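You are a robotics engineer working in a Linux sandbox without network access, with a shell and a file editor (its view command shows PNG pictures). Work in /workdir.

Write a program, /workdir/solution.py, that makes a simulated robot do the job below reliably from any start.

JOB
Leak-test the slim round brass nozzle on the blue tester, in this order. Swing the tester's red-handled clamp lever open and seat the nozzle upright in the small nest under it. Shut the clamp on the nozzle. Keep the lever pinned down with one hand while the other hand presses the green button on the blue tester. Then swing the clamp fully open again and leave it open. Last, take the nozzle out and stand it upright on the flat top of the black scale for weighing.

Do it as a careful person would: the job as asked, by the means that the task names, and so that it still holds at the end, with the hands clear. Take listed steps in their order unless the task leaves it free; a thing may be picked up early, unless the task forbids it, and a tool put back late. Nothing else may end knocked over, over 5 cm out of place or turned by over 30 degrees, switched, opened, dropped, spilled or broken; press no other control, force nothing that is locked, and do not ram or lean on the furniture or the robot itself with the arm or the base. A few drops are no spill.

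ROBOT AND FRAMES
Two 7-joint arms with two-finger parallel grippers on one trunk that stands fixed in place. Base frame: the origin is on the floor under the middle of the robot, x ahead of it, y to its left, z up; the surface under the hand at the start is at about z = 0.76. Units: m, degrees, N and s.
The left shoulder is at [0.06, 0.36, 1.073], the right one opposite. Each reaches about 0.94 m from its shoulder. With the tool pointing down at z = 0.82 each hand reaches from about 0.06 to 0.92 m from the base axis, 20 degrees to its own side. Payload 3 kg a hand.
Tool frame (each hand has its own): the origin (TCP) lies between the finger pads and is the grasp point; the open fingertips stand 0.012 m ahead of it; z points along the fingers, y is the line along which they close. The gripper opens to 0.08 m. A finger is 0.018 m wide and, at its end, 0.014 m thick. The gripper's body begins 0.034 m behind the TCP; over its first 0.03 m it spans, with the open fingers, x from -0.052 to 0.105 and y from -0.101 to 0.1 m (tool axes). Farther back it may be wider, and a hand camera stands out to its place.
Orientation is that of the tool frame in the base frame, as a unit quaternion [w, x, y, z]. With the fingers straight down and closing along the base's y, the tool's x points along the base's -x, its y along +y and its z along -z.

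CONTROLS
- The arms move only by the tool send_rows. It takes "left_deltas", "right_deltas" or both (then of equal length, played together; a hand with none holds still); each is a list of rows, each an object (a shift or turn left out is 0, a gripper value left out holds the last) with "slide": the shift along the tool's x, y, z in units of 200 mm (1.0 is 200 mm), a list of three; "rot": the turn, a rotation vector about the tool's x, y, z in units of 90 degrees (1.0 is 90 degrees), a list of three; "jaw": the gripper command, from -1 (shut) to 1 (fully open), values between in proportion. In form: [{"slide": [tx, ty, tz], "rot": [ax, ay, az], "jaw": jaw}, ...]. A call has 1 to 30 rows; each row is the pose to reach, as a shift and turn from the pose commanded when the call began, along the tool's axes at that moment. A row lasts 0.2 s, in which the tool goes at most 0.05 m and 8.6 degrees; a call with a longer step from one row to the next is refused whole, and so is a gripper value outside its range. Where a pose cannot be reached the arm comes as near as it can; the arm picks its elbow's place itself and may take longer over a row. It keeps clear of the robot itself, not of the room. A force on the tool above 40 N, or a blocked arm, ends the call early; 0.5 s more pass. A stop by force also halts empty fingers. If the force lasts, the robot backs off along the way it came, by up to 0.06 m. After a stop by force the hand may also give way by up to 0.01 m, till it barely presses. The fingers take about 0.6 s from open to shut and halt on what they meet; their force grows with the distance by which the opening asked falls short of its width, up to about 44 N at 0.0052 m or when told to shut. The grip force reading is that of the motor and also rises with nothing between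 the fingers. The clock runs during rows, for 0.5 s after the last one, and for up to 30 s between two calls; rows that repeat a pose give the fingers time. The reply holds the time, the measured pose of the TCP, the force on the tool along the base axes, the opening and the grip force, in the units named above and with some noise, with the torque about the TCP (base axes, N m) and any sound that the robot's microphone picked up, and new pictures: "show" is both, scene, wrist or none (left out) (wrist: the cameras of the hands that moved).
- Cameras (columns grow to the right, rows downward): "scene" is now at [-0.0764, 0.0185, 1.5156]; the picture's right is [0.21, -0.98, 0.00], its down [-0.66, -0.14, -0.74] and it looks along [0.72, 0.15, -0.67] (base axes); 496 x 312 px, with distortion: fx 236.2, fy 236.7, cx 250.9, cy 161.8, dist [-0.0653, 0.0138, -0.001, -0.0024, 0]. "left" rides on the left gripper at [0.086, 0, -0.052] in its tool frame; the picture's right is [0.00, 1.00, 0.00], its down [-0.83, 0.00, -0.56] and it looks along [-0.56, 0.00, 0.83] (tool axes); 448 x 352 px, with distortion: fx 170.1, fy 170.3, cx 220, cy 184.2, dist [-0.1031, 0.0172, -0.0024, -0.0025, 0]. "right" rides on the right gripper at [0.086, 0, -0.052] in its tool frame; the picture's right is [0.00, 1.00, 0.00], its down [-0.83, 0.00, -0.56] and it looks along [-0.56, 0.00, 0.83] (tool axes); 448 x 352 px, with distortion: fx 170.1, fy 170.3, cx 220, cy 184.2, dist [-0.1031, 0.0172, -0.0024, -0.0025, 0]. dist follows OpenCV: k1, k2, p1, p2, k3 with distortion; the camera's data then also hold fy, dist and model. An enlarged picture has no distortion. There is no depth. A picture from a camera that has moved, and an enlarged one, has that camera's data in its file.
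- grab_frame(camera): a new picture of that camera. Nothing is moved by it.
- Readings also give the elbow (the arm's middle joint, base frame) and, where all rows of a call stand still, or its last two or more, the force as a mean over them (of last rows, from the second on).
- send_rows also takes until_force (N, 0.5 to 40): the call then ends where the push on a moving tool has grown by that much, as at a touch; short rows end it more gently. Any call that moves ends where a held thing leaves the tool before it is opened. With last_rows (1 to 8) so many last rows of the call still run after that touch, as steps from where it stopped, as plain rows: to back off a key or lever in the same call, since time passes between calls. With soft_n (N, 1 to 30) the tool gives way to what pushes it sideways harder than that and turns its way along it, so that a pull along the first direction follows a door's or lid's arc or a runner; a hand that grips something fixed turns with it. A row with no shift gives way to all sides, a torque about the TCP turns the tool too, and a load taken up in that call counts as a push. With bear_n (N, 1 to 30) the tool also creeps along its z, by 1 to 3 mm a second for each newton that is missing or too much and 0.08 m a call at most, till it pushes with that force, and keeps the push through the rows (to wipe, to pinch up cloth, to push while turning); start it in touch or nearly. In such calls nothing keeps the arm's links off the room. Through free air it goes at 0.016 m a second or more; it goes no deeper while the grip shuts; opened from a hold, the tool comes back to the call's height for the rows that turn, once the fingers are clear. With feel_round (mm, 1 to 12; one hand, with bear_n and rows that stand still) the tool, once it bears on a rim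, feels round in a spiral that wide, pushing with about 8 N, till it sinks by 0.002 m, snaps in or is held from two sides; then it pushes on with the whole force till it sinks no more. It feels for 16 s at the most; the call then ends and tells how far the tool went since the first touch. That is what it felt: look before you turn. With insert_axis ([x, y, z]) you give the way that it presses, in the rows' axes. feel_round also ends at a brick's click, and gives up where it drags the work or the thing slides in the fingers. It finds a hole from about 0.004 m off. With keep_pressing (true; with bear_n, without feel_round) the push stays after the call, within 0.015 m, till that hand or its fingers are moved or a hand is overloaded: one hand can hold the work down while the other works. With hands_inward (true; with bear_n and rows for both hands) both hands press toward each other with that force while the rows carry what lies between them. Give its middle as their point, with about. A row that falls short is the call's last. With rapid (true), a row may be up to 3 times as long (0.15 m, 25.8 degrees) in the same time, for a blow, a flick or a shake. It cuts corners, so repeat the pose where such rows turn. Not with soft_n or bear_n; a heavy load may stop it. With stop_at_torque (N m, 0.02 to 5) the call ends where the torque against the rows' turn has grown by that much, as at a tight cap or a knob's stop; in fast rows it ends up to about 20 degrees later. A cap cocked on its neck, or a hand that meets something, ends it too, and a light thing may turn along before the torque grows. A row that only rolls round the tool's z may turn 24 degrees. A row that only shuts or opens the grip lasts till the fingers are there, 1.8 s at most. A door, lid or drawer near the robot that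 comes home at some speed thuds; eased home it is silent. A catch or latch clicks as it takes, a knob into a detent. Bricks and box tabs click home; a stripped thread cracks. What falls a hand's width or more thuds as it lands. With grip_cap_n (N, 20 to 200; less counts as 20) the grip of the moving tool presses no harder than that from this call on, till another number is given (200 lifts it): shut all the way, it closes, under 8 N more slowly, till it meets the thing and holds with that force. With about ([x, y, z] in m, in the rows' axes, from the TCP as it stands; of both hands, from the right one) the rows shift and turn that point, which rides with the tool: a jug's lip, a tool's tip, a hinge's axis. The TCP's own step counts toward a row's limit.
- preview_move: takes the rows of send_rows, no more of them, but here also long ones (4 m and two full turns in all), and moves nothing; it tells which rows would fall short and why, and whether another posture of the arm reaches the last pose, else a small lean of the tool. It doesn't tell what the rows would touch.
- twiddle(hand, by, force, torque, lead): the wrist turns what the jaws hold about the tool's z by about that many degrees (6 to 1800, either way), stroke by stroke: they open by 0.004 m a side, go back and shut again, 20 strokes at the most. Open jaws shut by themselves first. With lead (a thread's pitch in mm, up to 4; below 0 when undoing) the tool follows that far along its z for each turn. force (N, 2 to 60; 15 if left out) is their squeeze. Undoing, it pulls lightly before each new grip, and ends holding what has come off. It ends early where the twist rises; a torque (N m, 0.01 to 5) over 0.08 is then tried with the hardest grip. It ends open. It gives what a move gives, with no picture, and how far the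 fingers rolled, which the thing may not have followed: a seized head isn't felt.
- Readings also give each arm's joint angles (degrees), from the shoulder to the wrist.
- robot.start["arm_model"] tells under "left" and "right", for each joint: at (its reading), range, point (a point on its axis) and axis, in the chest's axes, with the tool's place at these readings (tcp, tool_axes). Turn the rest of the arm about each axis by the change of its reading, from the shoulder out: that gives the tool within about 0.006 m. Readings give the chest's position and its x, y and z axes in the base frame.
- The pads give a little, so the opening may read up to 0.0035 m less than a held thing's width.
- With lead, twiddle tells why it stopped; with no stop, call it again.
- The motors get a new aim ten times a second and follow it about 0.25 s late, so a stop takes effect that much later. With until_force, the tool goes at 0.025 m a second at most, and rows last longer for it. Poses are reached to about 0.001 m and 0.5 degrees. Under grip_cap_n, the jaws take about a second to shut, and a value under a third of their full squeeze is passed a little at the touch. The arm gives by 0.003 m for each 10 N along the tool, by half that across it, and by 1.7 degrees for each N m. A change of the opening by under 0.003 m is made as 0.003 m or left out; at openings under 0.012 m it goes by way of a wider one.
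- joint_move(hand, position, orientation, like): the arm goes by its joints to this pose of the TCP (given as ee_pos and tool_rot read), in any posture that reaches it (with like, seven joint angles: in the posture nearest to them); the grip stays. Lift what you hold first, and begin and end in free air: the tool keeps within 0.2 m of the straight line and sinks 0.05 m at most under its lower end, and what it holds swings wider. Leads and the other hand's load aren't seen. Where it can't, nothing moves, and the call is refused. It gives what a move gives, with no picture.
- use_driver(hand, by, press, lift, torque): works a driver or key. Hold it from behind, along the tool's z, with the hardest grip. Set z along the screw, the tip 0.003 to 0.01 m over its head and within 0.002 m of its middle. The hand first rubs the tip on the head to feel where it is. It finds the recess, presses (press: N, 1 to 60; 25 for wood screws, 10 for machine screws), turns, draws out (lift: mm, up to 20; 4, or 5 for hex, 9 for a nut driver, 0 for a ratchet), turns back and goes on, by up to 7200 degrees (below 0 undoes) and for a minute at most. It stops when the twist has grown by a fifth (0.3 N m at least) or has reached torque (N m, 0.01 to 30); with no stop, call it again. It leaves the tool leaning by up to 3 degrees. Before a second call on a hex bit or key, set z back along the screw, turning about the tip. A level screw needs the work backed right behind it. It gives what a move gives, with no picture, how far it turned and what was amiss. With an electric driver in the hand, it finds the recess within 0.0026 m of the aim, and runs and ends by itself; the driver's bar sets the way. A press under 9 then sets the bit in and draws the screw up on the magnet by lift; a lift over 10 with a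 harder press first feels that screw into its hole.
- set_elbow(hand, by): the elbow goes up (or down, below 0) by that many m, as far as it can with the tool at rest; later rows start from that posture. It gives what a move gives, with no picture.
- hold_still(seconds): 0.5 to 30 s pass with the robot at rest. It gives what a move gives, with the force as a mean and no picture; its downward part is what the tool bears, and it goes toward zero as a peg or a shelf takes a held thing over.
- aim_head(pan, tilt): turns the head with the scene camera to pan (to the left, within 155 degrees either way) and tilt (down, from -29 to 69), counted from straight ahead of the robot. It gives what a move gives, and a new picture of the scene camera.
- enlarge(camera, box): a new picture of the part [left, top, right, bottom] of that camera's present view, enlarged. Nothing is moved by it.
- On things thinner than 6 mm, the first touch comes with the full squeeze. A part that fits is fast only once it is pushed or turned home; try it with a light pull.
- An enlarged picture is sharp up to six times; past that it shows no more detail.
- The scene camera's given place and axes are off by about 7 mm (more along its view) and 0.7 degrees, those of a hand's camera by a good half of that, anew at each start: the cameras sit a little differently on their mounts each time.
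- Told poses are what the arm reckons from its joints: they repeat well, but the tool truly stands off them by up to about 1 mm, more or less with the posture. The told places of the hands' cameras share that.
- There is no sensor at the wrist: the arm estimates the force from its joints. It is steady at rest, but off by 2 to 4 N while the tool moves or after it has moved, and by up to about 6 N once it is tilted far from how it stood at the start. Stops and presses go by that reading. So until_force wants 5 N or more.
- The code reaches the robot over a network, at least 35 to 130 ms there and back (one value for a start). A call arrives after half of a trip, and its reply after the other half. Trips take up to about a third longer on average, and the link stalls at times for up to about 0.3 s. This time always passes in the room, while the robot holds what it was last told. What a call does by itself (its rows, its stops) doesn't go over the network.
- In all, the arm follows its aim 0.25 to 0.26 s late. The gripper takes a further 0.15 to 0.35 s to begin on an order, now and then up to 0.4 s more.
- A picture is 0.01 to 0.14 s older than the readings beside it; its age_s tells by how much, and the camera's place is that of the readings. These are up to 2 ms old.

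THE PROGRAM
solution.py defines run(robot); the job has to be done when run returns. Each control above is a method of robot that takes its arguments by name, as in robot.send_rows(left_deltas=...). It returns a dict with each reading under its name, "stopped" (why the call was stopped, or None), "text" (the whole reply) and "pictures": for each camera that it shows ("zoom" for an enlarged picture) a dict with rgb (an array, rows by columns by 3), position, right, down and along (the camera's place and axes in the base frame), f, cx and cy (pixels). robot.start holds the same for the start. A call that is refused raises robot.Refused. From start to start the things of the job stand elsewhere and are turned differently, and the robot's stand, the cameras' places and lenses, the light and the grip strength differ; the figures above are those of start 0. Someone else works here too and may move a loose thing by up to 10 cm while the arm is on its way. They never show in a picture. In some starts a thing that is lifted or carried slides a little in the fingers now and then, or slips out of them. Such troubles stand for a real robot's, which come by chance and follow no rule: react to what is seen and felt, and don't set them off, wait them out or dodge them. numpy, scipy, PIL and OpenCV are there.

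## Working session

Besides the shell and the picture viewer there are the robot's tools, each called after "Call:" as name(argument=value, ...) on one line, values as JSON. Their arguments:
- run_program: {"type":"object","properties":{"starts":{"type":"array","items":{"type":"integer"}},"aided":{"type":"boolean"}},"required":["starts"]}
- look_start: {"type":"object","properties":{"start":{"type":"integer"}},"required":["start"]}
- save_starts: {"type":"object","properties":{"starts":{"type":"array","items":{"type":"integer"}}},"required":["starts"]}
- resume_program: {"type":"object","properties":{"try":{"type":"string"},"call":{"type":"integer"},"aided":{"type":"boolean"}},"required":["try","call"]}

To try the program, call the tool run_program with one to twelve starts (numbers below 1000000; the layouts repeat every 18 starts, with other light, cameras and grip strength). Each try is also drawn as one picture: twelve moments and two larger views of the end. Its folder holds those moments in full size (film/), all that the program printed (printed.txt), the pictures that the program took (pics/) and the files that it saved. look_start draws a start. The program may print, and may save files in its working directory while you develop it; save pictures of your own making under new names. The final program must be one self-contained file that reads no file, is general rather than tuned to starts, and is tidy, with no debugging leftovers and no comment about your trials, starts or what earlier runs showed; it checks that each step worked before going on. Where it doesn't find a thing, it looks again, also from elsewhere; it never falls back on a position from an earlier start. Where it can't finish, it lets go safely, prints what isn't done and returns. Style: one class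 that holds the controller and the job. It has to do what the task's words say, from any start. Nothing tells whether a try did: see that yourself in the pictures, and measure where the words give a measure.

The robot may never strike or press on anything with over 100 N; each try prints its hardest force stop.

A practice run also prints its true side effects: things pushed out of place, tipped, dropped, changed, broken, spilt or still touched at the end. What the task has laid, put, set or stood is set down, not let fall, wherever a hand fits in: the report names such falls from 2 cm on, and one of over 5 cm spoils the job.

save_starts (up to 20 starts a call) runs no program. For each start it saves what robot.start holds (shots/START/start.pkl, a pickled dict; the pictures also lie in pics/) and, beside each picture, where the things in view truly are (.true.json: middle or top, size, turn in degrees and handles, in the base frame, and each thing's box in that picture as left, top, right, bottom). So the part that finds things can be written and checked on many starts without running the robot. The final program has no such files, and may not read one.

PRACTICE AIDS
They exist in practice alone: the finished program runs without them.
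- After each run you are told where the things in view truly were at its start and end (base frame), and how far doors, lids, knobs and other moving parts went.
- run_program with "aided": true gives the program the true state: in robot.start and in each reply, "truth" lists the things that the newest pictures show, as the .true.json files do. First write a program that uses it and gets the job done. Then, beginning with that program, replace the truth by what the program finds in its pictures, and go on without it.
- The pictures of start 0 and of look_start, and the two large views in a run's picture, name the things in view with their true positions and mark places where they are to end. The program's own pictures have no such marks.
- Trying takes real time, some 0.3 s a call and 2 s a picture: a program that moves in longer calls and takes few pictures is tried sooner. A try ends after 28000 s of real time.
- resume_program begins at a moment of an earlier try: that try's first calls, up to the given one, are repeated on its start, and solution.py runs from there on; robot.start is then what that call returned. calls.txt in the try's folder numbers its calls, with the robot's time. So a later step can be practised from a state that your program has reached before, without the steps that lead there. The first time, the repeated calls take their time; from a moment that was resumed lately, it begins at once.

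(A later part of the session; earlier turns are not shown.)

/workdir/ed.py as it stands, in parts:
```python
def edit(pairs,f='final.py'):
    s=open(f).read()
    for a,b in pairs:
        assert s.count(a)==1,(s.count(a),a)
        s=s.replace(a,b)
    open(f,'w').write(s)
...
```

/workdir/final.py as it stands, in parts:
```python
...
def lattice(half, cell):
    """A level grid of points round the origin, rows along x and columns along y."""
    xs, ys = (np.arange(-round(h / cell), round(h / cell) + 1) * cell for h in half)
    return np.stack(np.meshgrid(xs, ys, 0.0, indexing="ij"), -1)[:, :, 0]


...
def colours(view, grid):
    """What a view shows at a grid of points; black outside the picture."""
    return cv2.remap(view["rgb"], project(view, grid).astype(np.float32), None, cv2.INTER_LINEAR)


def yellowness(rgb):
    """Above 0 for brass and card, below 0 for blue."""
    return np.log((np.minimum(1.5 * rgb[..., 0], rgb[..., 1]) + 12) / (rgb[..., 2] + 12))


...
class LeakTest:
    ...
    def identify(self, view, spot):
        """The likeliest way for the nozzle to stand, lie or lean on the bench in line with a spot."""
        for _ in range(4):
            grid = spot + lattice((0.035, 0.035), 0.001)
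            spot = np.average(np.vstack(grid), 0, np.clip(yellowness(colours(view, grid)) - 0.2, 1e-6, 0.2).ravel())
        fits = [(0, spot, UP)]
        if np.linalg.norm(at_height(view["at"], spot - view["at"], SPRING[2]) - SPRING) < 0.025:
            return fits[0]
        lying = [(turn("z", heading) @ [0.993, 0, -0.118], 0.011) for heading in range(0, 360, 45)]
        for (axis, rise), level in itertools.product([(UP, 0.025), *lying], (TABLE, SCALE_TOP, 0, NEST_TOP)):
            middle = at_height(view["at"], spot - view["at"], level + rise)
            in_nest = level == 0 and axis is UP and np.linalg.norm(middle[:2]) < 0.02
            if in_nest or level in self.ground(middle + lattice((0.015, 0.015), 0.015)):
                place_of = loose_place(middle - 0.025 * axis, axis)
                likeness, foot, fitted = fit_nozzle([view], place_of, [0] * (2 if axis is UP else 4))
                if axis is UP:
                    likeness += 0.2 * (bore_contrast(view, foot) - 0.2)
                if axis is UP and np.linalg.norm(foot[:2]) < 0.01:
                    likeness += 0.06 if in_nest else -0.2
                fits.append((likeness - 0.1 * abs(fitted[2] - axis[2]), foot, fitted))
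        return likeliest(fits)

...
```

```bash
cd /workdir && cat dev.py topple.py ed.py tc.sh tf.sh lg.py t_id.py v_id.py t_cov.py; ls; ls runs 2>/dev/null | head -30; nproc
```

```text
# ======================= DEV WRAPPER =======================
import pickle, traceback
TR = None
def note(*a): print(*a, file=TR, flush=True)
def fmt(x):
    if isinstance(x, dict): return 'view'
    if isinstance(x, (tuple, list)): return '(' + ' '.join(map(fmt, x)) + ')'
    if isinstance(x, np.ndarray): return str(np.round(x.astype(float), 4).tolist())
    if isinstance(x, (float, np.floating)): return '%.4g' % x
    if callable(x): return 'fn'
    return str(x)
class Rec:
    def __init__(s, r): s.r = r; s.start = r.start; s.Refused = r.Refused; s.truth = None; s.n = 0
    def __getattr__(s, name):
        def call(**k):
            s.n += 1; out = getattr(s.r, name)(**k)
            if name in ('grab_frame', 'enlarge'): s.truth = out.get('truth')
            if name == 'preview_move' and 'every row' not in out['text']: note('    preview', out['text'][:200])
            if 'feel_round' in k: note('    FEEL', out['text'][-400:])
            return out
        return call
def traced(f, name):
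    def g(s, *a, **k):
        if name not in QUIET: note(f'>{name}', fmt(a), f'call{s.robot.n}')
        s.tags.append(name)
        try: out = f(s, *a, **k)
        except Exception as e: note(f'!{name}', repr(e)); raise
        finally: s.tags.pop()
        if name in ('see_nozzle', 'approach'): note(f'<{name}', fmt(out), fmt(s.nozzle), 'TRUE', s.true_nozzle())
        elif name in ('check_hold', 'pick'): note(f'<{name}', fmt(s.held), 'foot', fmt(s.held_foot()), 'TRUE', s.true_nozzle())
        elif name == 'see_lever': note('<lever', s.angle, [t['now'] for t in s.robot.truth or [] if t['name'] == 'leak tester clamp'])
        elif name == 'survey': note('<survey', fmt(s.frame), fmt(list(s.mounts.values())))
        elif name == 'search_bench': note('<search', fmt(s.scale), fmt(s.carton))
        elif out is not None: note(f'<{name}', fmt(out))
        return out
    return g
QUIET = ('identify', 'check_hold', 'adjust', 'lamp_light', 'see_lever', 'choose_grasp', 'see_nozzle')
class Dev(LeakTest):
    def true_nozzle(s):
        return [(fmt(s.local(np.array(t['centre']))), t['tilt']) for t in s.robot.truth or [] if t['name'] == 'brass nozzle']
    def keep(s, v, z):
        s.log.append(dict(tag=s.tags[-1] if s.tags else '', zoom=z, view=dict(v, rgb=v['rgb'].astype(np.uint8), picture=dict(v['picture'], rgb=None)), truth=s.robot.truth, frame=s.frame.copy(), nozzle=s.nozzle, held=s.held, scale=s.scale, carton=s.carton, angle=s.angle, hand=s.hand, state={k: x for k, x in s.state.items() if k not in ('pictures', 'truth', 'arm_model')}))
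        if z: note('    pic', len(s.log) - 1, v['camera'])
        return v
    def look(s, c): return s.keep(LeakTest.look(s, c), False)
    def zoom(s, *a): return s.keep(LeakTest.zoom(s, *a), True)
    def send(s, h, rows, **k):
        try: return LeakTest.send(s, h, rows, **k)
        finally:
            st = s.state; p = s.pose(h)
            note('   ', s.robot.n, h[0], 't', st['t'], (p[:3] * 1000).round(1).tolist(), p[3:].round(1).tolist(), 'F', st[h + '_force'], 'op', st[h + '_opening'], st[h + '_grasp_force'], 'J', np.round(st[h + '_joint angles']).astype(int).tolist(), st['stopped'] or '', st.get('heard', ''))
for _n in ('survey', 'open_clamp', 'shut_clamp', 'ease_lever', 'swing_lever', 'run_test', 'search_bench', 'approach', 'pick', 'carry', 'lower', 'put_in_nest', 'put_on', 'release', 'let_go', 'seat_nozzle', 'weigh_nozzle') + QUIET:
    setattr(Dev, _n, traced(getattr(LeakTest, _n), _n))
_nest_hole = nest_hole
def nest_hole(v):
    out = _nest_hole(v); note('<hole', fmt(out)); return out
def run(robot):
    global TR
    TR = open('trace.txt', 'w'); j = Dev(Rec(robot)); j.log = []; j.tags = []
    try: main(j)
    except Exception: print(traceback.format_exc()[-900:])
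    print('t', j.state['t'], 'calls', j.robot.n); pickle.dump(j.log, open('log2.pkl', 'wb')); TR.close()
def main(j): j.run()

def main(j):
    rng = np.random.default_rng(int(abs(j.state['left_ee_pos'][0]) * 1e4 + abs(j.state['right_ee_pos'][1]) * 1e8) + SEED)
    j.survey(); j.open_clamp()
    for case in range(NCASE):
        j.search_bench()
        kind = KINDS[rng.integers(len(KINDS))]
        P = {'table': np.array([rng.uniform(-0.27, -0.11), rng.uniform(-0.2, 0.05), TABLE]),
             'wall': np.array([rng.uniform(-0.115, -0.095), rng.uniform(-0.1, 0.05), TABLE]),
             'carton': np.array([rng.uniform(-0.26, -0.1), rng.uniform(-0.275, -0.25), TABLE]),
             'plate': np.array([rng.uniform(-0.052, -0.045), rng.uniform(-0.07, 0.055), 0]),
             'side': np.array([rng.uniform(-0.04, 0.01), rng.uniform(0.045, 0.06), 0]),
             'gap': np.array([rng.uniform(-0.06, 0.01), 0.11, TABLE]),
             'scale': j.pan() + [rng.uniform(-0.03, 0.03), rng.uniform(-0.06, 0), 0]}[kind]
        h = rng.uniform(-180, 180)
        note('#### CASE', kind, fmt(P), round(h))
        def place():
            j.search_bench()
            if kind != 'carton': return j.bring(P, 0.01)
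            j.bring(OPEN_SPOT, 0.01); hand, pose, op, _ = j.choose_grasp(P, P, UP)
            j.pick(hand, np.array([*j.nozzle[0][:2], pose[2], 0, pose[4]]), op); j.carry(pose); j.lower(); j.release()
        if not j.attempt(place, 3): continue
        hand = j.hand
        if kind != 'carton':
            d = turn('z', h)[:, 0]; j.grip(hand, 0)
            a = np.array([*P - 0.03 * d + [0, 0, 0.052], 0, 0])
            j.move(hand, shifted(a, [0, 0, 0.03]), a, step=0.015); j.move(hand, shifted(a, 0.042 * d), step=0.012, until_force=8); j.move(hand, shifted(j.pose(hand), [0, 0, 0.06]))
        j.grip(hand, 0.04); j.state = j.robot.hold_still(seconds=3); j.look(hand)
        t0 = j.state['t']; tn = j.true_nozzle(); note('#### FELL', tn); print('CASE', kind, fmt(P), round(h), tn)
        j.park()
        ok = j.attempt(j.seat_nozzle, 4); j.look('scene')
        print('  ->', ok, round(j.state['t'] - t0), j.true_nozzle())
        if not ok: break
def edit(pairs,f='final.py'):
    s=open(f).read()
    for a,b in pairs:
        assert s.count(a)==1,(s.count(a),a)
        s=s.replace(a,b)
    open(f,'w').write(s)
def swap(start,end,new,f='final.py'):
    s=open(f).read(); assert s.count(start)==1,start; i=s.index(start); j=s.index(end,i+1); open(f,'w').write(s[:i]+new+s[j:])
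# tc.sh RUN : compact trace
for d in runs/$1*; do echo == $d; grep -E '^(!|<check|<hole|<lower|<pick|<approach|<survey|    FEEL|    preview)' $d/trace.txt | cut -c1-${2:-170}; done
# tf.sh RUN CASE : compact trace after a topple
awk -v n=${2:-1} '/#### CASE/{f=0} /#### FELL/{k++; if(k==n)f=1} f' runs/$1/trace.txt | grep -vE '^(<identify|>carry|>lower|>release|    preview|>approach|>search|<search|<choose)' | sed 's/J \[.*\]//; s/ F / F/; s/stopped in.*hand): the force on the tool/ST/; s/RuntimeError//' | cut -c1-150 | grep -vE '^    [0-9]+ [lr] .*op 0.0[3-8][0-9]* 0\.[0-9] *$' | awk '/^    pic/{p=$2; next} {print (p?"[" p "]":"") $0; p=""}'
import pickle,glob,sys
from final import *
from mont import mont
def load(run):
    L=pickle.load(open(sorted(glob.glob(f'runs/{run}*/log2.pkl'),key=len)[0],'rb'))
    for e in L: e['view']['rgb']=e['view']['rgb'].astype(np.float32)
    return L
def job(e):
    j=LeakTest(type('R',(),{'start':e['state']}))
    for k in('frame','nozzle','held','scale','carton','angle','hand'): setattr(j,k,e[k])
    return j
def true(e,name='brass nozzle'):
    t=[t for t in e['truth'] or [] if t['name']==name]
    return (job(e).local(np.array(t[0]['centre'])),t[0].get('tilt')) if t else None
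def over(v,place=None,txt='',br=False):
    im=v['rgb'].astype(np.uint8)[...,::-1].copy()
    if br: im=cv2.cvtColor((np.clip(yellowness(v['rgb'])/1.0,0,1)*255).astype(np.uint8),cv2.COLOR_GRAY2BGR)
    if place is not None:
        m=(outline(v,NOZZLE,*place)>0.5).astype(np.uint8)
        cv2.drawContours(im,cv2.findContours(m,cv2.RETR_LIST,cv2.CHAIN_APPROX_NONE)[0],-1,(0,0,255),1)
    cv2.putText(im,txt,(3,18),0,0.6,(0,255,255),2); return im
if __name__=='__main__':
    L=load(sys.argv[1]); mont([over(L[int(i)]['view'],None,i+' '+L[int(i)]['tag']) for i in sys.argv[4:]],'pics/a.png',int(sys.argv[2]),float(sys.argv[3]))
from lg import *
from multiprocessing import Pool
def one(a):
    r,i,e=a; j=job(e); v=j.without_carton(e['view']); h,w=v['rgb'].shape[:2]
    ray=v['axes']@np.linalg.solve(v['lens'],[w/2,h/2,1]); spot=at_height(v['at'],ray,0.0)
    q,f,ax=j.identify(v,spot); t=true(e)
    inview=t is not None and np.abs(project(v,t[0])-[w/2,h/2]).max()<0.3*h
    return r,i,v['camera'][0],q,f,ax,t,inview
if __name__=='__main__':
    A=[]
    for d in sorted(sum([glob.glob(f'runs/{a}*/log2.pkl') for a in sys.argv[1:]],[])):
        r=d.split('/')[1]; A+=[(r,i,e) for i,e in enumerate(load(r)) if e['tag']=='see_nozzle' and e['zoom']]
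    cv2.setNumThreads(1)
    R=Pool().map(one,A); U=[];Ly=[];F=[]
    for r,i,c,q,f,ax,t,inv in R:
        if not inv: F.append((round(q,2),r[:3]+r[9:],i)); continue
        tilt=np.degrees(np.arccos(ax[2])); err=np.linalg.norm(f+.025*ax-t[0])*1000
        (U if t[1]<5 else Ly).append(round(q,2))
        if q<0.8 or abs(tilt-t[1])>15 or err>8 or (t[1]<5)!=(ax[2]==1): print(r,i,c,'q %.2f tilt %.0f/%d err %.0f'%(q,tilt,t[1],err),t[0].round(3))
    f=lambda X:' '.join('%.2f'%x for x in X)
    print('U',len(U),f(sorted(U)[:12])); print('L',len(Ly),f(sorted(Ly)[:20])); print('F',len(F),[(float(a),b,c) for a,b,c in sorted(F)[::-1][:10]])
from lg import *
ims=[];ims2=[];C={}
for a in sys.argv[1:]:
    r,s,i=a.split(':'); k=f'{r}_start{s}'; C[k]=C.get(k) or load(k); e=C[k][int(i)]; v=e['view']; h,w=v['rgb'].shape[:2]
    q,f,ax=job(e).identify(v,at_height(v['at'],v['axes']@np.linalg.solve(v['lens'],[w/2,h/2,1]),0))
    ims.append(cv2.resize(over(v,None,a),(240,240))); ims2.append(cv2.resize(over(v,(f,ax),'%.2f'%q,True),(240,240)))
mont(ims+ims2,'pics/a.png',len(ims),1.0)
from lg import *
L=load('014_start22'); j=job(L[33]); j.robot.preview_move=lambda **k:{'text':'every row is in reach'}
rng=np.random.default_rng(0); n=0;bad=[]
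while n<250:
    m=np.array([rng.uniform(-0.12,0.05),rng.uniform(-0.28,0.2),0]); h=rng.uniform(-180,180); ax=turn('z',h)@[.993,0,-.118]
    m[2]=j.ground(m)+0.011; f=m-0.025*ax; P=np.vstack(rings(NOZZLE,f,ax))
    if (P[:,2]-j.ground(P)).min()<-0.002: continue
    n+=1
    try: j.choose_grasp(np.zeros(3),f,ax)
    except RuntimeError: bad.append(('G',m.round(3).tolist(),round(h)))
    try: j.choose_grasp(np.zeros(3),m-0.011*UP,UP)
    except RuntimeError: bad.append(('A',m.round(3).tolist(),round(h)))
print(j.scale); print(len(bad)); [print(b) for b in sorted(bad)]
aided1.py
base.py
d1.py
d10.py
d2.py
d3.py
d4.py
d5.py
d6.py
d7.py
d8.py
d9.py
dev.py
ed.py
final.py
lg.py
mont.py
nz.py
old2new.py
pics
runs
shots
show.py
solution.py
start0
t_cov.py
t_id.py
t_scale.py
tc.sh
tf.sh
tools.py
topple.py
tr.py
v_id.py
vis.py
002_start1
003_start0
004_start17
005_start17
006_start0
006_start1
007_start1
008_start17
009_start17
010_start12
010_start13
010_start14
010_start2
010_start4
010_start5
010_start7
010_start9
011_start0
012_start0
012_start17
012_start4
013_start21
013_start22
013_start24
013_start26
013_start28
013_start35
014_start18
014_start19
014_start22
2
```

```bash
cd /workdir && sed -i "s/v=e\['view'\]; h,w/v=job(e).without_carton(e['view']); h,w/" v_id.py && OMP_NUM_THREADS=1 python v_id.py 015:23:214 015:23:217 015:25:52 015:25:24 015:25:26 && ls runs | tail -8
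```

```text
013_start35
014_start18
014_start19
014_start22
015_start19
015_start20
015_start23
015_start25
```

View /workdir/pics/a.png

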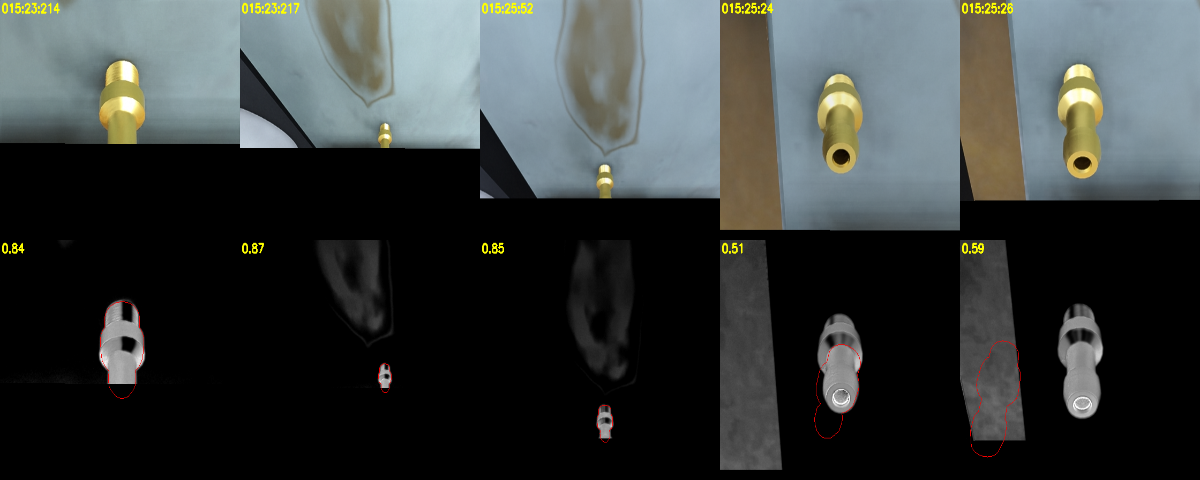

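```bash
cd /workdir && python - <<'E'
from ed import *
edit([('''        for _ in range(4):
            grid = spot + lattice((0.035, 0.035), 0.001)
            spot = np.average(np.vstack(grid), 0, np.clip(yellowness(colours(view, grid)) - 0.2, 1e-6, 0.2).ravel())
''','''        around = lattice((0.035, 0.035), 0.001)
        for _ in range(6):
            brass = np.clip(yellowness(colours(view, spot + around)) - 0.2, 1e-6, 0.3)
            spot = spot + np.average(np.vstack(around), 0, np.ravel(brass * np.exp(-np.sum((around / 0.02) ** 2, -1))))
''')])
E
time OMP_NUM_THREADS=1 python t_id.py 013 014 015
```

```text
014_start18 113 l q 0.75 tilt 0/0 err 3 [ 0.    -0.001  0.024]
014_start18 115 l q 0.78 tilt 0/0 err 3 [ 0.    -0.001  0.024]
014_start22 55 l q 0.90 tilt 0/0 err 10 [-0.046 -0.063  0.025]
014_start22 77 s q 0.76 tilt 68/124 err 9 [0.031 0.    0.02 ]
014_start22 78 s q 0.00 tilt 0/124 err 89 [0.031 0.    0.02 ]
014_start22 79 s q 0.77 tilt 68/124 err 9 [0.031 0.    0.02 ]
014_start22 86 s q 0.00 tilt 0/124 err 90 [0.031 0.    0.02 ]
014_start22 87 s q 0.00 tilt 0/124 err 89 [0.031 0.    0.02 ]
014_start22 88 s q 0.78 tilt 68/124 err 9 [0.031 0.    0.02 ]
015_start19 34 l q 0.83 tilt 119/11 err 19 [-0.006  0.115 -0.008]
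015_start19 36 l q 0.87 tilt 112/11 err 23 [-0.006  0.115 -0.008]
015_start19 38 l q 0.81 tilt 97/11 err 21 [-0.006  0.115 -0.008]
015_start19 40 l q 0.86 tilt 106/11 err 24 [-0.006  0.115 -0.008]
015_start19 42 l q 0.81 tilt 96/11 err 21 [-0.006  0.115 -0.008]
015_start19 44 l q 0.87 tilt 105/11 err 24 [-0.006  0.115 -0.008]
015_start19 46 l q 0.82 tilt 94/11 err 21 [-0.006  0.115 -0.008]
015_start19 60 l q 0.92 tilt 96/66 err 9 [-0.022  0.125 -0.016]
015_start19 62 l q 0.89 tilt 70/66 err 9 [-0.022  0.125 -0.016]
015_start19 78 l q 0.83 tilt 118/12 err 20 [-0.005  0.114 -0.008]
015_start19 80 l q 0.85 tilt 109/12 err 24 [-0.005  0.114 -0.008]
015_start19 82 l q 0.81 tilt 93/12 err 22 [-0.005  0.114 -0.008]
015_start19 84 l q 0.85 tilt 105/12 err 25 [-0.005  0.114 -0.008]
015_start19 86 l q 0.81 tilt 94/12 err 21 [-0.005  0.114 -0.008]
015_start19 88 l q 0.86 tilt 104/12 err 25 [-0.005  0.114 -0.008]
015_start19 90 l q 0.81 tilt 94/12 err 22 [-0.005  0.114 -0.008]
015_start19 108 l q 0.91 tilt 91/66 err 9 [-0.004  0.124 -0.016]
015_start19 110 l q 0.89 tilt 70/66 err 9 [-0.004  0.124 -0.016]
015_start19 128 l q 0.56 tilt 128/97 err 23 [ 0.134  0.196 -0.023]
015_start19 164 l q 0.88 tilt 68/66 err 9 [ 0.001  0.125 -0.016]
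015_start19 166 l q 0.87 tilt 71/66 err 9 [ 0.001  0.125 -0.016]
015_start19 182 l q 0.82 tilt 120/12 err 20 [-0.008  0.114 -0.008]
015_start19 184 l q 0.87 tilt 110/12 err 23 [-0.008  0.114 -0.008]
015_start19 186 l q 0.81 tilt 93/12 err 22 [-0.008  0.114 -0.008]
015_start19 188 l q 0.87 tilt 107/12 err 24 [-0.008  0.114 -0.008]
015_start19 190 l q 0.81 tilt 93/12 err 22 [-0.008  0.114 -0.008]
015_start19 192 l q 0.87 tilt 106/12 err 24 [-0.008  0.114 -0.008]
015_start19 194 l q 0.81 tilt 95/12 err 22 [-0.008  0.114 -0.008]
015_start19 200 s q 0.91 tilt 97/12 err 20 [-0.008  0.114 -0.008]
015_start19 202 l q 0.72 tilt 0/12 err 5 [-0.008  0.114 -0.008]
015_start19 204 l q 0.82 tilt 96/12 err 22 [-0.008  0.114 -0.008]
015_start19 206 l q 0.87 tilt 107/12 err 24 [-0.008  0.114 -0.008]
015_start19 208 l q 0.81 tilt 94/12 err 22 [-0.008  0.114 -0.008]
015_start19 210 l q 0.87 tilt 105/12 err 24 [-0.008  0.114 -0.008]
015_start19 212 l q 0.81 tilt 94/12 err 22 [-0.008  0.114 -0.008]
015_start19 214 l q 0.87 tilt 106/12 err 24 [-0.008  0.114 -0.008]
015_start20 44 s q 0.78 tilt 93/97 err 2 [-0.053  0.051  0.011]
015_start20 45 s q 0.75 tilt 95/97 err 3 [-0.053  0.051  0.011]
015_start20 48 s q 0.73 tilt 95/97 err 3 [-0.053  0.051  0.011]
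015_start23 95 r q 0.79 tilt 0/0 err 2 [-0.001  0.001  0.024]
015_start23 108 r q 0.79 tilt 0/0 err 2 [-0.001  0.001  0.024]
015_start23 173 r q 0.79 tilt 0/0 err 2 [-0.     0.001  0.024]
015_start23 186 r q 0.78 tilt 0/0 err 2 [-0.     0.001  0.024]
015_start23 214 l q 0.84 tilt 94/0 err 20 [-0.192 -0.264 -0.011]
015_start23 215 l q 0.83 tilt 92/0 err 20 [-0.192 -0.264 -0.011]
015_start23 217 l q 0.86 tilt 101/0 err 19 [-0.192 -0.264 -0.011]
015_start23 225 l q 0.83 tilt 93/0 err 19 [-0.192 -0.264 -0.011]
015_start23 226 l q 0.84 tilt 92/0 err 20 [-0.192 -0.264 -0.011]
015_start23 229 l q 0.88 tilt 98/0 err 19 [-0.192 -0.264 -0.011]
015_start23 236 l q 0.84 tilt 92/0 err 20 [-0.192 -0.264 -0.011]
015_start23 237 l q 0.83 tilt 93/0 err 19 [-0.192 -0.264 -0.011]
015_start23 240 l q 0.86 tilt 101/0 err 18 [-0.192 -0.264 -0.011]
015_start23 247 l q 0.83 tilt 97/0 err 19 [-0.192 -0.264 -0.011]
015_start23 248 l q 0.83 tilt 93/0 err 19 [-0.192 -0.264 -0.011]
015_start25 52 l q 0.84 tilt 83/0 err 20 [-0.219 -0.253 -0.011]
U 201 0.75 0.78 0.78 0.79 0.79 0.79 0.81 0.82 0.82 0.82 0.83 0.83
L 143 0.00 0.00 0.00 0.56 0.72 0.73 0.75 0.76 0.77 0.78 0.78 0.81 0.81 0.81 0.81 0.81 0.81 0.81 0.81 0.81
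F 42 [(0.88, '01523', 249), (0.88, '01523', 238), (0.87, '01523', 227), (0.87, '01523', 216), (0.51, '01418', 56), (0.46, '01422', 59), (0.22, '01519', 129), (0.2, '01422', 81), (0.19, '01422', 90), (0.16, '01418', 116)]
real	3m31.939s
user	6m13.189s
sys	0m3.065s
```

```bash
cd /workdir && cat final.py dev.py > solution.py && python -c "import solution"
```

```text
(no output)
```

Call:
run_program(starts=[36,37,38,39,40,41,42,43,44,45,46,47], aided=true)

```text
start 36: the program ran to its end; ended at 411 s after 246 calls; force stops 0; side effects: none; picture: runs/016_start36/film.png
truly, at the start (base frame, m): leak tester clamp middle [0.582, -0.05, 0.868], turned to -0.0 degrees (shut 0.0, open 100.0); brass nozzle middle [0.396, -0.266, 0.785], turned 7.0 degrees; leak tester nest top [0.585, -0.05, 0.795], turned -90.0 degrees; leak test start button middle [0.565, -0.185, 0.808], slid to -0.0 (shut 0.0, open 0.005); parts scale pan top [0.579, 0.18, 0.778], turned -90.0 degrees; full carton left flap middle [0.422, -0.357, 0.844], turned to 258.0 degrees (shut 0.0, open 240.0); full carton back flap middle [0.596, -0.458, 0.84], turned to 260.0 degrees (shut 0.0, open 240.0); brass fitting middle [0.529, -0.39, 0.788], turned -71.0 degrees; brass fitting middle [0.564, -0.39, 0.788], turned -34.0 degrees; brass fitting middle [0.493, -0.39, 0.788], turned -48.0 degrees; brass fitting middle [0.458, -0.39, 0.788], turned -85.0 degrees; brass fitting middle [0.529, -0.424, 0.788], turned -38.0 degrees; brass fitting middle [0.564, -0.424, 0.788], turned -61.0 degrees; brass fitting middle [0.493, -0.424, 0.788], turned -75.0 degrees; brass fitting middle [0.458, -0.424, 0.788], turned -52.0 degrees; brass fitting middle [0.422, -0.39, 0.788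], turned -62.0 degrees
truly, at the end (base frame, m): leak tester clamp middle [0.704, -0.05, 0.968], turned to 100.0 degrees (shut 0.0, open 100.0); brass nozzle middle [0.576, 0.179, 0.803], turned 98.0 degrees; leak tester nest top [0.585, -0.05, 0.795], turned -90.0 degrees; leak test start button middle [0.565, -0.185, 0.808], slid to -0.0 (shut 0.0, open 0.005); parts scale pan top [0.579, 0.18, 0.778], turned -90.0 degrees; full carton left flap middle [0.422, -0.357, 0.844], turned to 258.0 degrees (shut 0.0, open 240.0); full carton back flap middle [0.596, -0.458, 0.84], turned to 260.0 degrees (shut 0.0, open 240.0); full carton right flap middle [0.422, -0.559, 0.844], turned to 258.0 degrees (shut 0.0, open 240.0); full carton middle [0.422, -0.458, 0.822], turned -90.0 degrees; brass fitting middle [0.493, -0.39, 0.788], turned -48.0 degrees; brass fitting middle [0.458, -0.39, 0.788], turned -85.0 degrees; brass fitting middle [0.493, -0.424, 0.788], turned -75.0 degrees; brass fitting middle [0.458, -0.424, 0.788], turned -52.0 degrees; brass fitting middle [0.529, -0.39, 0.788], turned -71.0 degrees; brass fitting middle [0.422, -0.39, 0.788], turned -62.0 degrees; brass fitting middle [0.529, -0.424, 0.788], turned -38.0 degrees
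truly, parts that move: leak tester clamp turns from 0 (shut) to 100 (open) degrees: -0 at the start, -0 to 100 on the way, 100 at the end; leak test start button slides from 0 (shut) to 5 (open) mm: -0 at the start, -0 to 4.2 on the way, -0 at the end; full carton left flap turns from 0 (shut) to 240 (open) degrees: 258 at the start, 258 to 258 on the way, 258 at the end; full carton back flap turns from 0 (shut) to 240 (open) degrees: 260 at the start, 260 to 260 on the way, 260 at the end; full carton right flap turns from 0 (shut) to 240 (open) degrees: 258 at the start, 258 to 258 on the way, 258 at the end; left drawer selector turns from -50 (shut) to 50 (open) degrees: 0 at the start, 0 to 0 on the way, 0 at the end; right drawer selector turns from -50 (shut) to 50 (open) degrees: 0 at the start, 0 to 0 on the way, 0 at the end; index table button slides from 0 (shut) to 5 (open) mm: -0 at the start, -0 to -0 on the way, -0 at the end
The tester shows PASS.
Done: the nozzle is tested and stands on the scale, and the clamp is open.
t 409.2 calls 246

start 37: the program ran to its end; ended at 405 s after 240 calls; force stops 0; side effects: none; picture: runs/016_start37/film.png
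truly, at the start (base frame, m): leak tester clamp middle [0.532, 0.0, 0.868], turned to -0.0 degrees (shut 0.0, open 100.0); brass nozzle middle [0.353, -0.222, 0.785], turned -124.0 degrees; leak tester nest top [0.535, 0.0, 0.795], turned -90.0 degrees; leak test start button middle [0.515, -0.135, 0.808], slid to -0.0 (shut 0.0, open 0.005); parts scale pan top [0.471, 0.23, 0.778], turned -90.0 degrees; full carton left flap middle [0.372, -0.307, 0.844], turned to 258.0 degrees (shut 0.0, open 240.0); full carton back flap middle [0.546, -0.408, 0.84], turned to 260.0 degrees (shut 0.0, open 240.0); index table button middle [0.792, 0.06, 0.848], slid to -0.0 (shut 0.0, open 0.005); brass fitting middle [0.479, -0.34, 0.788], turned -71.0 degrees; brass fitting middle [0.443, -0.34, 0.788], turned -48.0 degrees; brass fitting middle [0.514, -0.34, 0.788], turned -34.0 degrees; brass fitting middle [0.407, -0.34, 0.788], turned -85.0 degrees; brass fitting middle [0.479, -0.374, 0.788], turned -38.0 degrees; brass fitting middle [0.443, -0.374, 0.788], turned -75.0 degrees; brass fitting middle [0.372, -0.34, 0.788], turned -62.0 degrees; brass fitting middle [0.514, -0.374, 0.788], turned -61.0 degrees
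truly, at the end (base frame, m): leak tester clamp middle [0.654, 0.0, 0.968], turned to 100.0 degrees (shut 0.0, open 100.0); brass nozzle middle [0.468, 0.23, 0.803], turned -35.0 degrees; leak tester nest top [0.535, 0.0, 0.795], turned -90.0 degrees; leak test start button middle [0.515, -0.135, 0.808], slid to -0.0 (shut 0.0, open 0.005); parts scale pan top [0.471, 0.23, 0.778], turned -90.0 degrees; full carton back flap middle [0.546, -0.408, 0.84], turned to 260.0 degrees (shut 0.0, open 240.0); full carton left flap middle [0.372, -0.307, 0.844], turned to 258.0 degrees (shut 0.0, open 240.0); full carton right flap middle [0.372, -0.509, 0.844], turned to 258.0 degrees (shut 0.0, open 240.0); full carton middle [0.372, -0.408, 0.822], turned -90.0 degrees; brass fitting middle [0.479, -0.374, 0.788], turned -38.0 degrees; brass fitting middle [0.479, -0.408, 0.788], turned -65.0 degrees; brass fitting middle [0.514, -0.374, 0.788], turned -61.0 degrees; brass fitting middle [0.514, -0.408, 0.788], turned -88.0 degrees; brass fitting middle [0.443, -0.374, 0.788], turned -75.0 degrees; brass fitting middle [0.443, -0.408, 0.788], turned -42.0 degrees; brass fitting middle [0.479, -0.34, 0.788], turned -71.0 degrees
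truly, parts that move: leak tester clamp turns from 0 (shut) to 100 (open) degrees: -0 at the start, -0 to 100 on the way, 100 at the end; leak test start button slides from 0 (shut) to 5 (open) mm: -0 at the start, -0 to 4.3 on the way, -0 at the end; full carton left flap turns from 0 (shut) to 240 (open) degrees: 258 at the start, 258 to 258 on the way, 258 at the end; full carton back flap turns from 0 (shut) to 240 (open) degrees: 260 at the start, 260 to 260 on the way, 260 at the end; index table button slides from 0 (shut) to 5 (open) mm: -0 at the start, -0 to -0 on the way, -0 at the end; full carton right flap turns from 0 (shut) to 240 (open) degrees: 258 at the start, 258 to 258 on the way, 258 at the end; right drawer selector turns from -50 (shut) to 50 (open) degrees: 0 at the start, 0 to 0 on the way, 0 at the end; left drawer selector turns from -50 (shut) to 50 (open) degrees: 0 at the start, 0 to 0 on the way, 0 at the end
The tester shows PASS.
Done: the nozzle is tested and stands on the scale, and the clamp is open.
t 403.3 calls 240

start 38: the program ran to its end; ended at 389 s after 237 calls; force stops 0; side effects: none; picture: runs/016_start38/film.png
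truly, at the start (base frame, m): leak tester clamp middle [0.632, 0.0, 0.868], turned to -0.0 degrees (shut 0.0, open 100.0); brass nozzle middle [0.318, 0.016, 0.785], turned -69.0 degrees; leak tester nest top [0.635, 0.0, 0.795], turned -90.0 degrees; leak test start button middle [0.615, -0.135, 0.808], slid to -0.0 (shut 0.0, open 0.005); parts scale pan top [0.748, 0.23, 0.778], turned -90.0 degrees; full carton back flap middle [0.646, -0.408, 0.84], turned to 260.0 degrees (shut 0.0, open 240.0); full carton left flap middle [0.472, -0.307, 0.844], turned to 258.0 degrees (shut 0.0, open 240.0); right drawer selector middle [0.89, -0.165, 0.853], turned to 0.0 degrees (shut -50.0, open 50.0); left shuttle selector middle [0.89, -0.29, 0.853], turned to 50.0 degrees (shut -50.0, open 50.0); parts scale tare button middle [0.644, 0.175, 0.779], slid to -0.0 (shut 0.0, open 0.002); brass fitting middle [0.614, -0.374, 0.788], turned -61.0 degrees; parts scale middle [0.73, 0.23, 0.769], turned -90.0 degrees; brass fitting middle [0.579, -0.374, 0.788], turned -38.0 degrees; left drawer selector middle [0.89, -0.04, 0.853], turned to 0.0 degrees (shut -50.0, open 50.0); brass fitting middle [0.543, -0.374, 0.788], turned -75.0 degrees; index table button middle [0.892, 0.06, 0.848], slid to -0.0 (shut 0.0, open 0.005)
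truly, at the end (base frame, m): leak tester clamp middle [0.754, 0.0, 0.968], turned to 100.0 degrees (shut 0.0, open 100.0); brass nozzle middle [0.742, 0.224, 0.803], turned -69.0 degrees; leak tester nest top [0.635, 0.0, 0.795], turned -90.0 degrees; leak test start button middle [0.615, -0.135, 0.808], slid to -0.0 (shut 0.0, open 0.005); parts scale pan top [0.748, 0.23, 0.778], turned -90.0 degrees; full carton left flap middle [0.472, -0.307, 0.844], turned to 258.0 degrees (shut 0.0, open 240.0); full carton right flap middle [0.472, -0.509, 0.844], turned to 258.0 degrees (shut 0.0, open 240.0); full carton middle [0.472, -0.408, 0.822], turned -90.0 degrees; full carton back flap middle [0.646, -0.408, 0.84], turned to 260.0 degrees (shut 0.0, open 240.0); cardboard divider middle [0.472, -0.408, 0.792], turned -90.0 degrees; full carton front flap middle [0.298, -0.408, 0.84], turned to 260.0 degrees (shut 0.0, open 240.0); brass fitting middle [0.472, -0.374, 0.788], turned -89.0 degrees; brass fitting middle [0.472, -0.408, 0.788], turned -56.0 degrees; brass fitting middle [0.507, -0.374, 0.788], turned -52.0 degrees; brass fitting middle [0.507, -0.408, 0.788], turned -79.0 degrees; brass fitting middle [0.436, -0.374, 0.788], turned -66.0 degrees
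truly, parts that move: leak tester clamp turns from 0 (shut) to 100 (open) degrees: -0 at the start, -0 to 100 on the way, 100 at the end; leak test start button slides from 0 (shut) to 5 (open) mm: -0 at the start, -0 to 4.2 on the way, -0 at the end; full carton back flap turns from 0 (shut) to 240 (open) degrees: 260 at the start, 260 to 260 on the way, 260 at the end; full carton left flap turns from 0 (shut) to 240 (open) degrees: 258 at the start, 258 to 258 on the way, 258 at the end; right drawer selector turns from -50 (shut) to 50 (open) degrees: 0 at the start, 0 to 0 on the way, 0 at the end; left shuttle selector turns from -50 (shut) to 50 (open) degrees: 50 at the start, 50 to 50 on the way, 50 at the end; parts scale tare button slides from 0 (shut) to 2 (open) mm: -0 at the start, -0 to -0 on the way, -0 at the end; left drawer selector turns from -50 (shut) to 50 (open) degrees: 0 at the start, 0 to 0 on the way, 0 at the end
The tester shows PASS.
Done: the nozzle is tested and stands on the scale, and the clamp is open.
t 387.8 calls 237

start 39: the program ran to its end; ended at 389 s after 238 calls; force stops 0; side effects: none; picture: runs/016_start39/film.png
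truly, at the start (base frame, m): leak tester clamp middle [0.582, -0.1, 0.868], turned to -0.0 degrees (shut 0.0, open 100.0); brass nozzle middle [0.28, -0.169, 0.785], turned 141.0 degrees; leak tester nest top [0.585, -0.1, 0.795], turned -90.0 degrees; leak test start button middle [0.565, -0.235, 0.808], slid to -0.0 (shut 0.0, open 0.005); parts scale pan top [0.667, 0.13, 0.778], turned -90.0 degrees; full carton left flap middle [0.422, -0.407, 0.844], turned to 258.0 degrees (shut 0.0, open 240.0); parts scale tare button middle [0.563, 0.075, 0.779], slid to -0.0 (shut 0.0, open 0.002)
truly, at the end (base frame, m): leak tester clamp middle [0.704, -0.1, 0.968], turned to 100.0 degrees (shut 0.0, open 100.0); brass nozzle middle [0.662, 0.125, 0.803], turned 139.0 degrees; leak tester nest top [0.585, -0.1, 0.795], turned -90.0 degrees; leak test start button middle [0.565, -0.235, 0.808], slid to -0.0 (shut 0.0, open 0.005); parts scale pan top [0.667, 0.13, 0.778], turned -90.0 degrees; full carton left flap middle [0.422, -0.407, 0.844], turned to 258.0 degrees (shut 0.0, open 240.0); full carton back flap middle [0.596, -0.508, 0.84], turned to 260.0 degrees (shut 0.0, open 240.0); brass fitting middle [0.493, -0.44, 0.788], turned -48.0 degrees; brass fitting middle [0.458, -0.44, 0.788], turned -85.0 degrees; brass fitting middle [0.529, -0.44, 0.788], turned -71.0 degrees; full carton middle [0.422, -0.508, 0.822], turned -90.0 degrees; brass fitting middle [0.422, -0.44, 0.788], turned -62.0 degrees; brass fitting middle [0.493, -0.474, 0.788], turned -75.0 degrees; brass fitting middle [0.458, -0.474, 0.788], turned -52.0 degrees; brass fitting middle [0.529, -0.474, 0.788], turned -38.0 degrees; brass fitting middle [0.564, -0.44, 0.788], turned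 -34.0 degrees
truly, parts that move: leak tester clamp turns from 0 (shut) to 100 (open) degrees: -0 at the start, -0 to 100 on the way, 100 at the end; leak test start button slides from 0 (shut) to 5 (open) mm: -0 at the start, -0 to 4.3 on the way, -0 at the end; full carton left flap turns from 0 (shut) to 240 (open) degrees: 258 at the start, 258 to 258 on the way, 258 at the end; parts scale tare button slides from 0 (shut) to 2 (open) mm: -0 at the start, -0 to -0 on the way, -0 at the end; full carton back flap turns from 0 (shut) to 240 (open) degrees: 260 at the start, 260 to 260 on the way, 260 at the end; left drawer selector turns from -50 (shut) to 50 (open) degrees: 0 at the start, 0 to 0 on the way, 0 at the end; right drawer selector turns from -50 (shut) to 50 (open) degrees: 0 at the start, 0 to 0 on the way, 0 at the end; index table button slides from 0 (shut) to 5 (open) mm: -0 at the start, -0 to -0 on the way, -0 at the end
The tester shows PASS.
Done: the nozzle is tested and stands on the scale, and the clamp is open.
t 387.8 calls 238

start 40: the program ran to its end; ended at 404 s after 241 calls; force stops 0; side effects: none; picture: runs/016_start40/film.png
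truly, at the start (base frame, m): leak tester clamp middle [0.632, -0.1, 0.868], turned to -0.0 degrees (shut 0.0, open 100.0); brass nozzle middle [0.422, -0.318, 0.785], turned -114.0 degrees; leak tester nest top [0.635, -0.1, 0.795], turned -90.0 degrees; leak test start button middle [0.615, -0.235, 0.808], slid to -0.0 (shut 0.0, open 0.005); parts scale pan top [0.52, 0.13, 0.778], turned -90.0 degrees; full carton left flap middle [0.472, -0.407, 0.844], turned to 258.0 degrees (shut 0.0, open 240.0); full carton back flap middle [0.646, -0.508, 0.84], turned to 260.0 degrees (shut 0.0, open 240.0); brass fitting middle [0.543, -0.44, 0.788], turned -48.0 degrees; brass fitting middle [0.579, -0.44, 0.788], turned -71.0 degrees; brass fitting middle [0.508, -0.44, 0.788], turned -85.0 degrees; brass fitting middle [0.614, -0.44, 0.788], turned -34.0 degrees; brass fitting middle [0.543, -0.474, 0.788], turned -75.0 degrees; brass fitting middle [0.472, -0.44, 0.788], turned -62.0 degrees; brass fitting middle [0.579, -0.474, 0.788], turned -38.0 degrees; brass fitting middle [0.508, -0.474, 0.788], turned -52.0 degrees; full carton middle [0.472, -0.508, 0.822], turned -90.0 degrees
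truly, at the end (base frame, m): leak tester clamp middle [0.754, -0.1, 0.968], turned to 100.0 degrees (shut 0.0, open 100.0); brass nozzle middle [0.518, 0.132, 0.803], turned -23.0 degrees; leak tester nest top [0.635, -0.1, 0.795], turned -90.0 degrees; leak test start button middle [0.615, -0.235, 0.808], slid to -0.0 (shut 0.0, open 0.005); parts scale pan top [0.52, 0.13, 0.778], turned -90.0 degrees; full carton left flap middle [0.472, -0.407, 0.844], turned to 258.0 degrees (shut 0.0, open 240.0); full carton middle [0.472, -0.508, 0.822], turned -90.0 degrees; brass fitting middle [0.472, -0.44, 0.788], turned -62.0 degrees; brass fitting middle [0.508, -0.44, 0.788], turned -85.0 degrees; brass fitting middle [0.436, -0.44, 0.788], turned -39.0 degrees; full carton back flap middle [0.646, -0.508, 0.84], turned to 260.0 degrees (shut 0.0, open 240.0); brass fitting middle [0.543, -0.44, 0.788], turned -48.0 degrees; brass fitting middle [0.472, -0.474, 0.788], turned -89.0 degrees; brass fitting middle [0.508, -0.474, 0.788], turned -52.0 degrees; brass fitting middle [0.401, -0.44, 0.788], turned -76.0 degrees; brass fitting middle [0.436, -0.474, 0.788], turned -66.0 degrees
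truly, parts that move: leak tester clamp turns from 0 (shut) to 100 (open) degrees: -0 at the start, -0 to 100 on the way, 100 at the end; leak test start button slides from 0 (shut) to 5 (open) mm: -0 at the start, -0 to 4.2 on the way, -0 at the end; full carton left flap turns from 0 (shut) to 240 (open) degrees: 258 at the start, 258 to 258 on the way, 258 at the end; full carton back flap turns from 0 (shut) to 240 (open) degrees: 260 at the start, 260 to 260 on the way, 260 at the end; left drawer selector turns from -50 (shut) to 50 (open) degrees: 0 at the start, 0 to 0 on the way, 0 at the end; right drawer selector turns from -50 (shut) to 50 (open) degrees: 0 at the start, 0 to 0 on the way, 0 at the end; index table button slides from 0 (shut) to 5 (open) mm: -0 at the start, -0 to -0 on the way, -0 at the end; left shuttle selector turns from -50 (shut) to 50 (open) degrees: 50 at the start, 50 to 50 on the way, 50 at the end
The tester shows PASS.
Done: the nozzle is tested and stands on the scale, and the clamp is open.
t 402.6 calls 241

start 41: the program ran to its end; ended at 462 s after 282 calls; force stops 0; side effects: none; picture: runs/016_start41/film.png
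truly, at the start (base frame, m): leak tester clamp middle [0.532, -0.05, 0.868], turned to -0.0 degrees (shut 0.0, open 100.0); brass nozzle middle [0.296, -0.201, 0.785], turned -112.0 degrees; leak tester nest top [0.535, -0.05, 0.795], turned -90.0 degrees; leak test start button middle [0.515, -0.185, 0.808], slid to -0.0 (shut 0.0, open 0.005); parts scale pan top [0.497, 0.18, 0.778], turned -90.0 degrees; parts scale middle [0.479, 0.18, 0.769], turned -90.0 degrees; full carton left flap middle [0.372, -0.357, 0.844], turned to 258.0 degrees (shut 0.0, open 240.0); parts scale tare button middle [0.393, 0.125, 0.779], slid to -0.0 (shut 0.0, open 0.002); index table button middle [0.792, 0.01, 0.848], slid to -0.0 (shut 0.0, open 0.005)
truly, at the end (base frame, m): leak tester clamp middle [0.654, -0.05, 0.968], turned to 100.0 degrees (shut 0.0, open 100.0); brass nozzle middle [0.494, 0.183, 0.803], turned -105.0 degrees; leak tester nest top [0.535, -0.05, 0.795], turned -90.0 degrees; leak test start button middle [0.515, -0.185, 0.808], slid to -0.0 (shut 0.0, open 0.005); parts scale pan top [0.497, 0.18, 0.778], turned -90.0 degrees; full carton back flap middle [0.546, -0.458, 0.84], turned to 260.0 degrees (shut 0.0, open 240.0); full carton left flap middle [0.372, -0.357, 0.844], turned to 258.0 degrees (shut 0.0, open 240.0); brass fitting middle [0.479, -0.39, 0.788], turned -71.0 degrees; brass fitting middle [0.479, -0.424, 0.788], turned -38.0 degrees; brass fitting middle [0.514, -0.39, 0.788], turned -34.0 degrees; brass fitting middle [0.443, -0.39, 0.788], turned -48.0 degrees; full carton right flap middle [0.372, -0.559, 0.844], turned to 258.0 degrees (shut 0.0, open 240.0); brass fitting middle [0.514, -0.424, 0.788], turned -61.0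 degrees; brass fitting middle [0.443, -0.424, 0.788], turned -75.0 degrees; full carton middle [0.372, -0.458, 0.822], turned -90.0 degrees; brass fitting middle [0.479, -0.458, 0.788], turned -65.0 degrees
truly, parts that move: leak tester clamp turns from 0 (shut) to 100 (open) degrees: -0 at the start, -0 to 100 on the way, 100 at the end; leak test start button slides from 0 (shut) to 5 (open) mm: -0 at the start, -0 to 4.4 on the way, -0 at the end; full carton left flap turns from 0 (shut) to 240 (open) degrees: 258 at the start, 258 to 258 on the way, 258 at the end; parts scale tare button slides from 0 (shut) to 2 (open) mm: -0 at the start, -0 to -0 on the way, -0 at the end; index table button slides from 0 (shut) to 5 (open) mm: -0 at the start, -0 to -0 on the way, -0 at the end; full carton back flap turns from 0 (shut) to 240 (open) degrees: 260 at the start, 260 to 260 on the way, 260 at the end; full carton right flap turns from 0 (shut) to 240 (open) degrees: 258 at the start, 258 to 258 on the way, 258 at the end; left drawer selector turns from -50 (shut) to 50 (open) degrees: 0 at the start, 0 to 0 on the way, 0 at the end
Mishap: the nozzle didn't go into the nest
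The tester shows PASS.
Done: the nozzle is tested and stands on the scale, and the clamp is open.
t 460.0 calls 282

start 42: the program ran to its end; ended at 444 s after 269 calls; force stops 0; side effects: none; picture: runs/016_start42/film.png
truly, at the start (base frame, m): leak tester clamp middle [0.582, -0.1, 0.868], turned to -0.0 degrees (shut 0.0, open 100.0); brass nozzle middle [0.39, -0.191, 0.785], turned 22.0 degrees; leak tester nest top [0.585, -0.1, 0.795], turned -90.0 degrees; leak test start button middle [0.565, -0.235, 0.808], slid to -0.0 (shut 0.0, open 0.005); parts scale pan top [0.507, 0.13, 0.778], turned -90.0 degrees; full carton left flap middle [0.422, -0.407, 0.844], turned to 258.0 degrees (shut 0.0, open 240.0); parts scale middle [0.489, 0.13, 0.769], turned -90.0 degrees; parts scale tare button middle [0.403, 0.075, 0.779], slid to -0.0 (shut 0.0, open 0.002)
truly, at the end (base frame, m): leak tester clamp middle [0.704, -0.1, 0.968], turned to 100.0 degrees (shut 0.0, open 100.0); brass nozzle middle [0.503, 0.133, 0.803], turned 90.0 degrees; leak tester nest top [0.585, -0.1, 0.795], turned -90.0 degrees; leak test start button middle [0.565, -0.235, 0.808], slid to -0.0 (shut 0.0, open 0.005); parts scale pan top [0.507, 0.13, 0.778], turned -90.0 degrees; full carton left flap middle [0.422, -0.407, 0.844], turned to 258.0 degrees (shut 0.0, open 240.0); full carton back flap middle [0.596, -0.508, 0.84], turned to 260.0 degrees (shut 0.0, open 240.0); brass fitting middle [0.493, -0.44, 0.788], turned -48.0 degrees; brass fitting middle [0.458, -0.44, 0.788], turned -85.0 degrees; brass fitting middle [0.529, -0.44, 0.788], turned -71.0 degrees; full carton middle [0.422, -0.508, 0.822], turned -90.0 degrees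; brass fitting middle [0.422, -0.44, 0.788], turned -62.0 degrees; brass fitting middle [0.493, -0.474, 0.788], turned -75.0 degrees; brass fitting middle [0.458, -0.474, 0.788], turned -52.0 degrees; brass fitting middle [0.529, -0.474, 0.788], turned -38.0 degrees; brass fitting middle [0.564, -0.44, 0.788], turned -34.0 degrees
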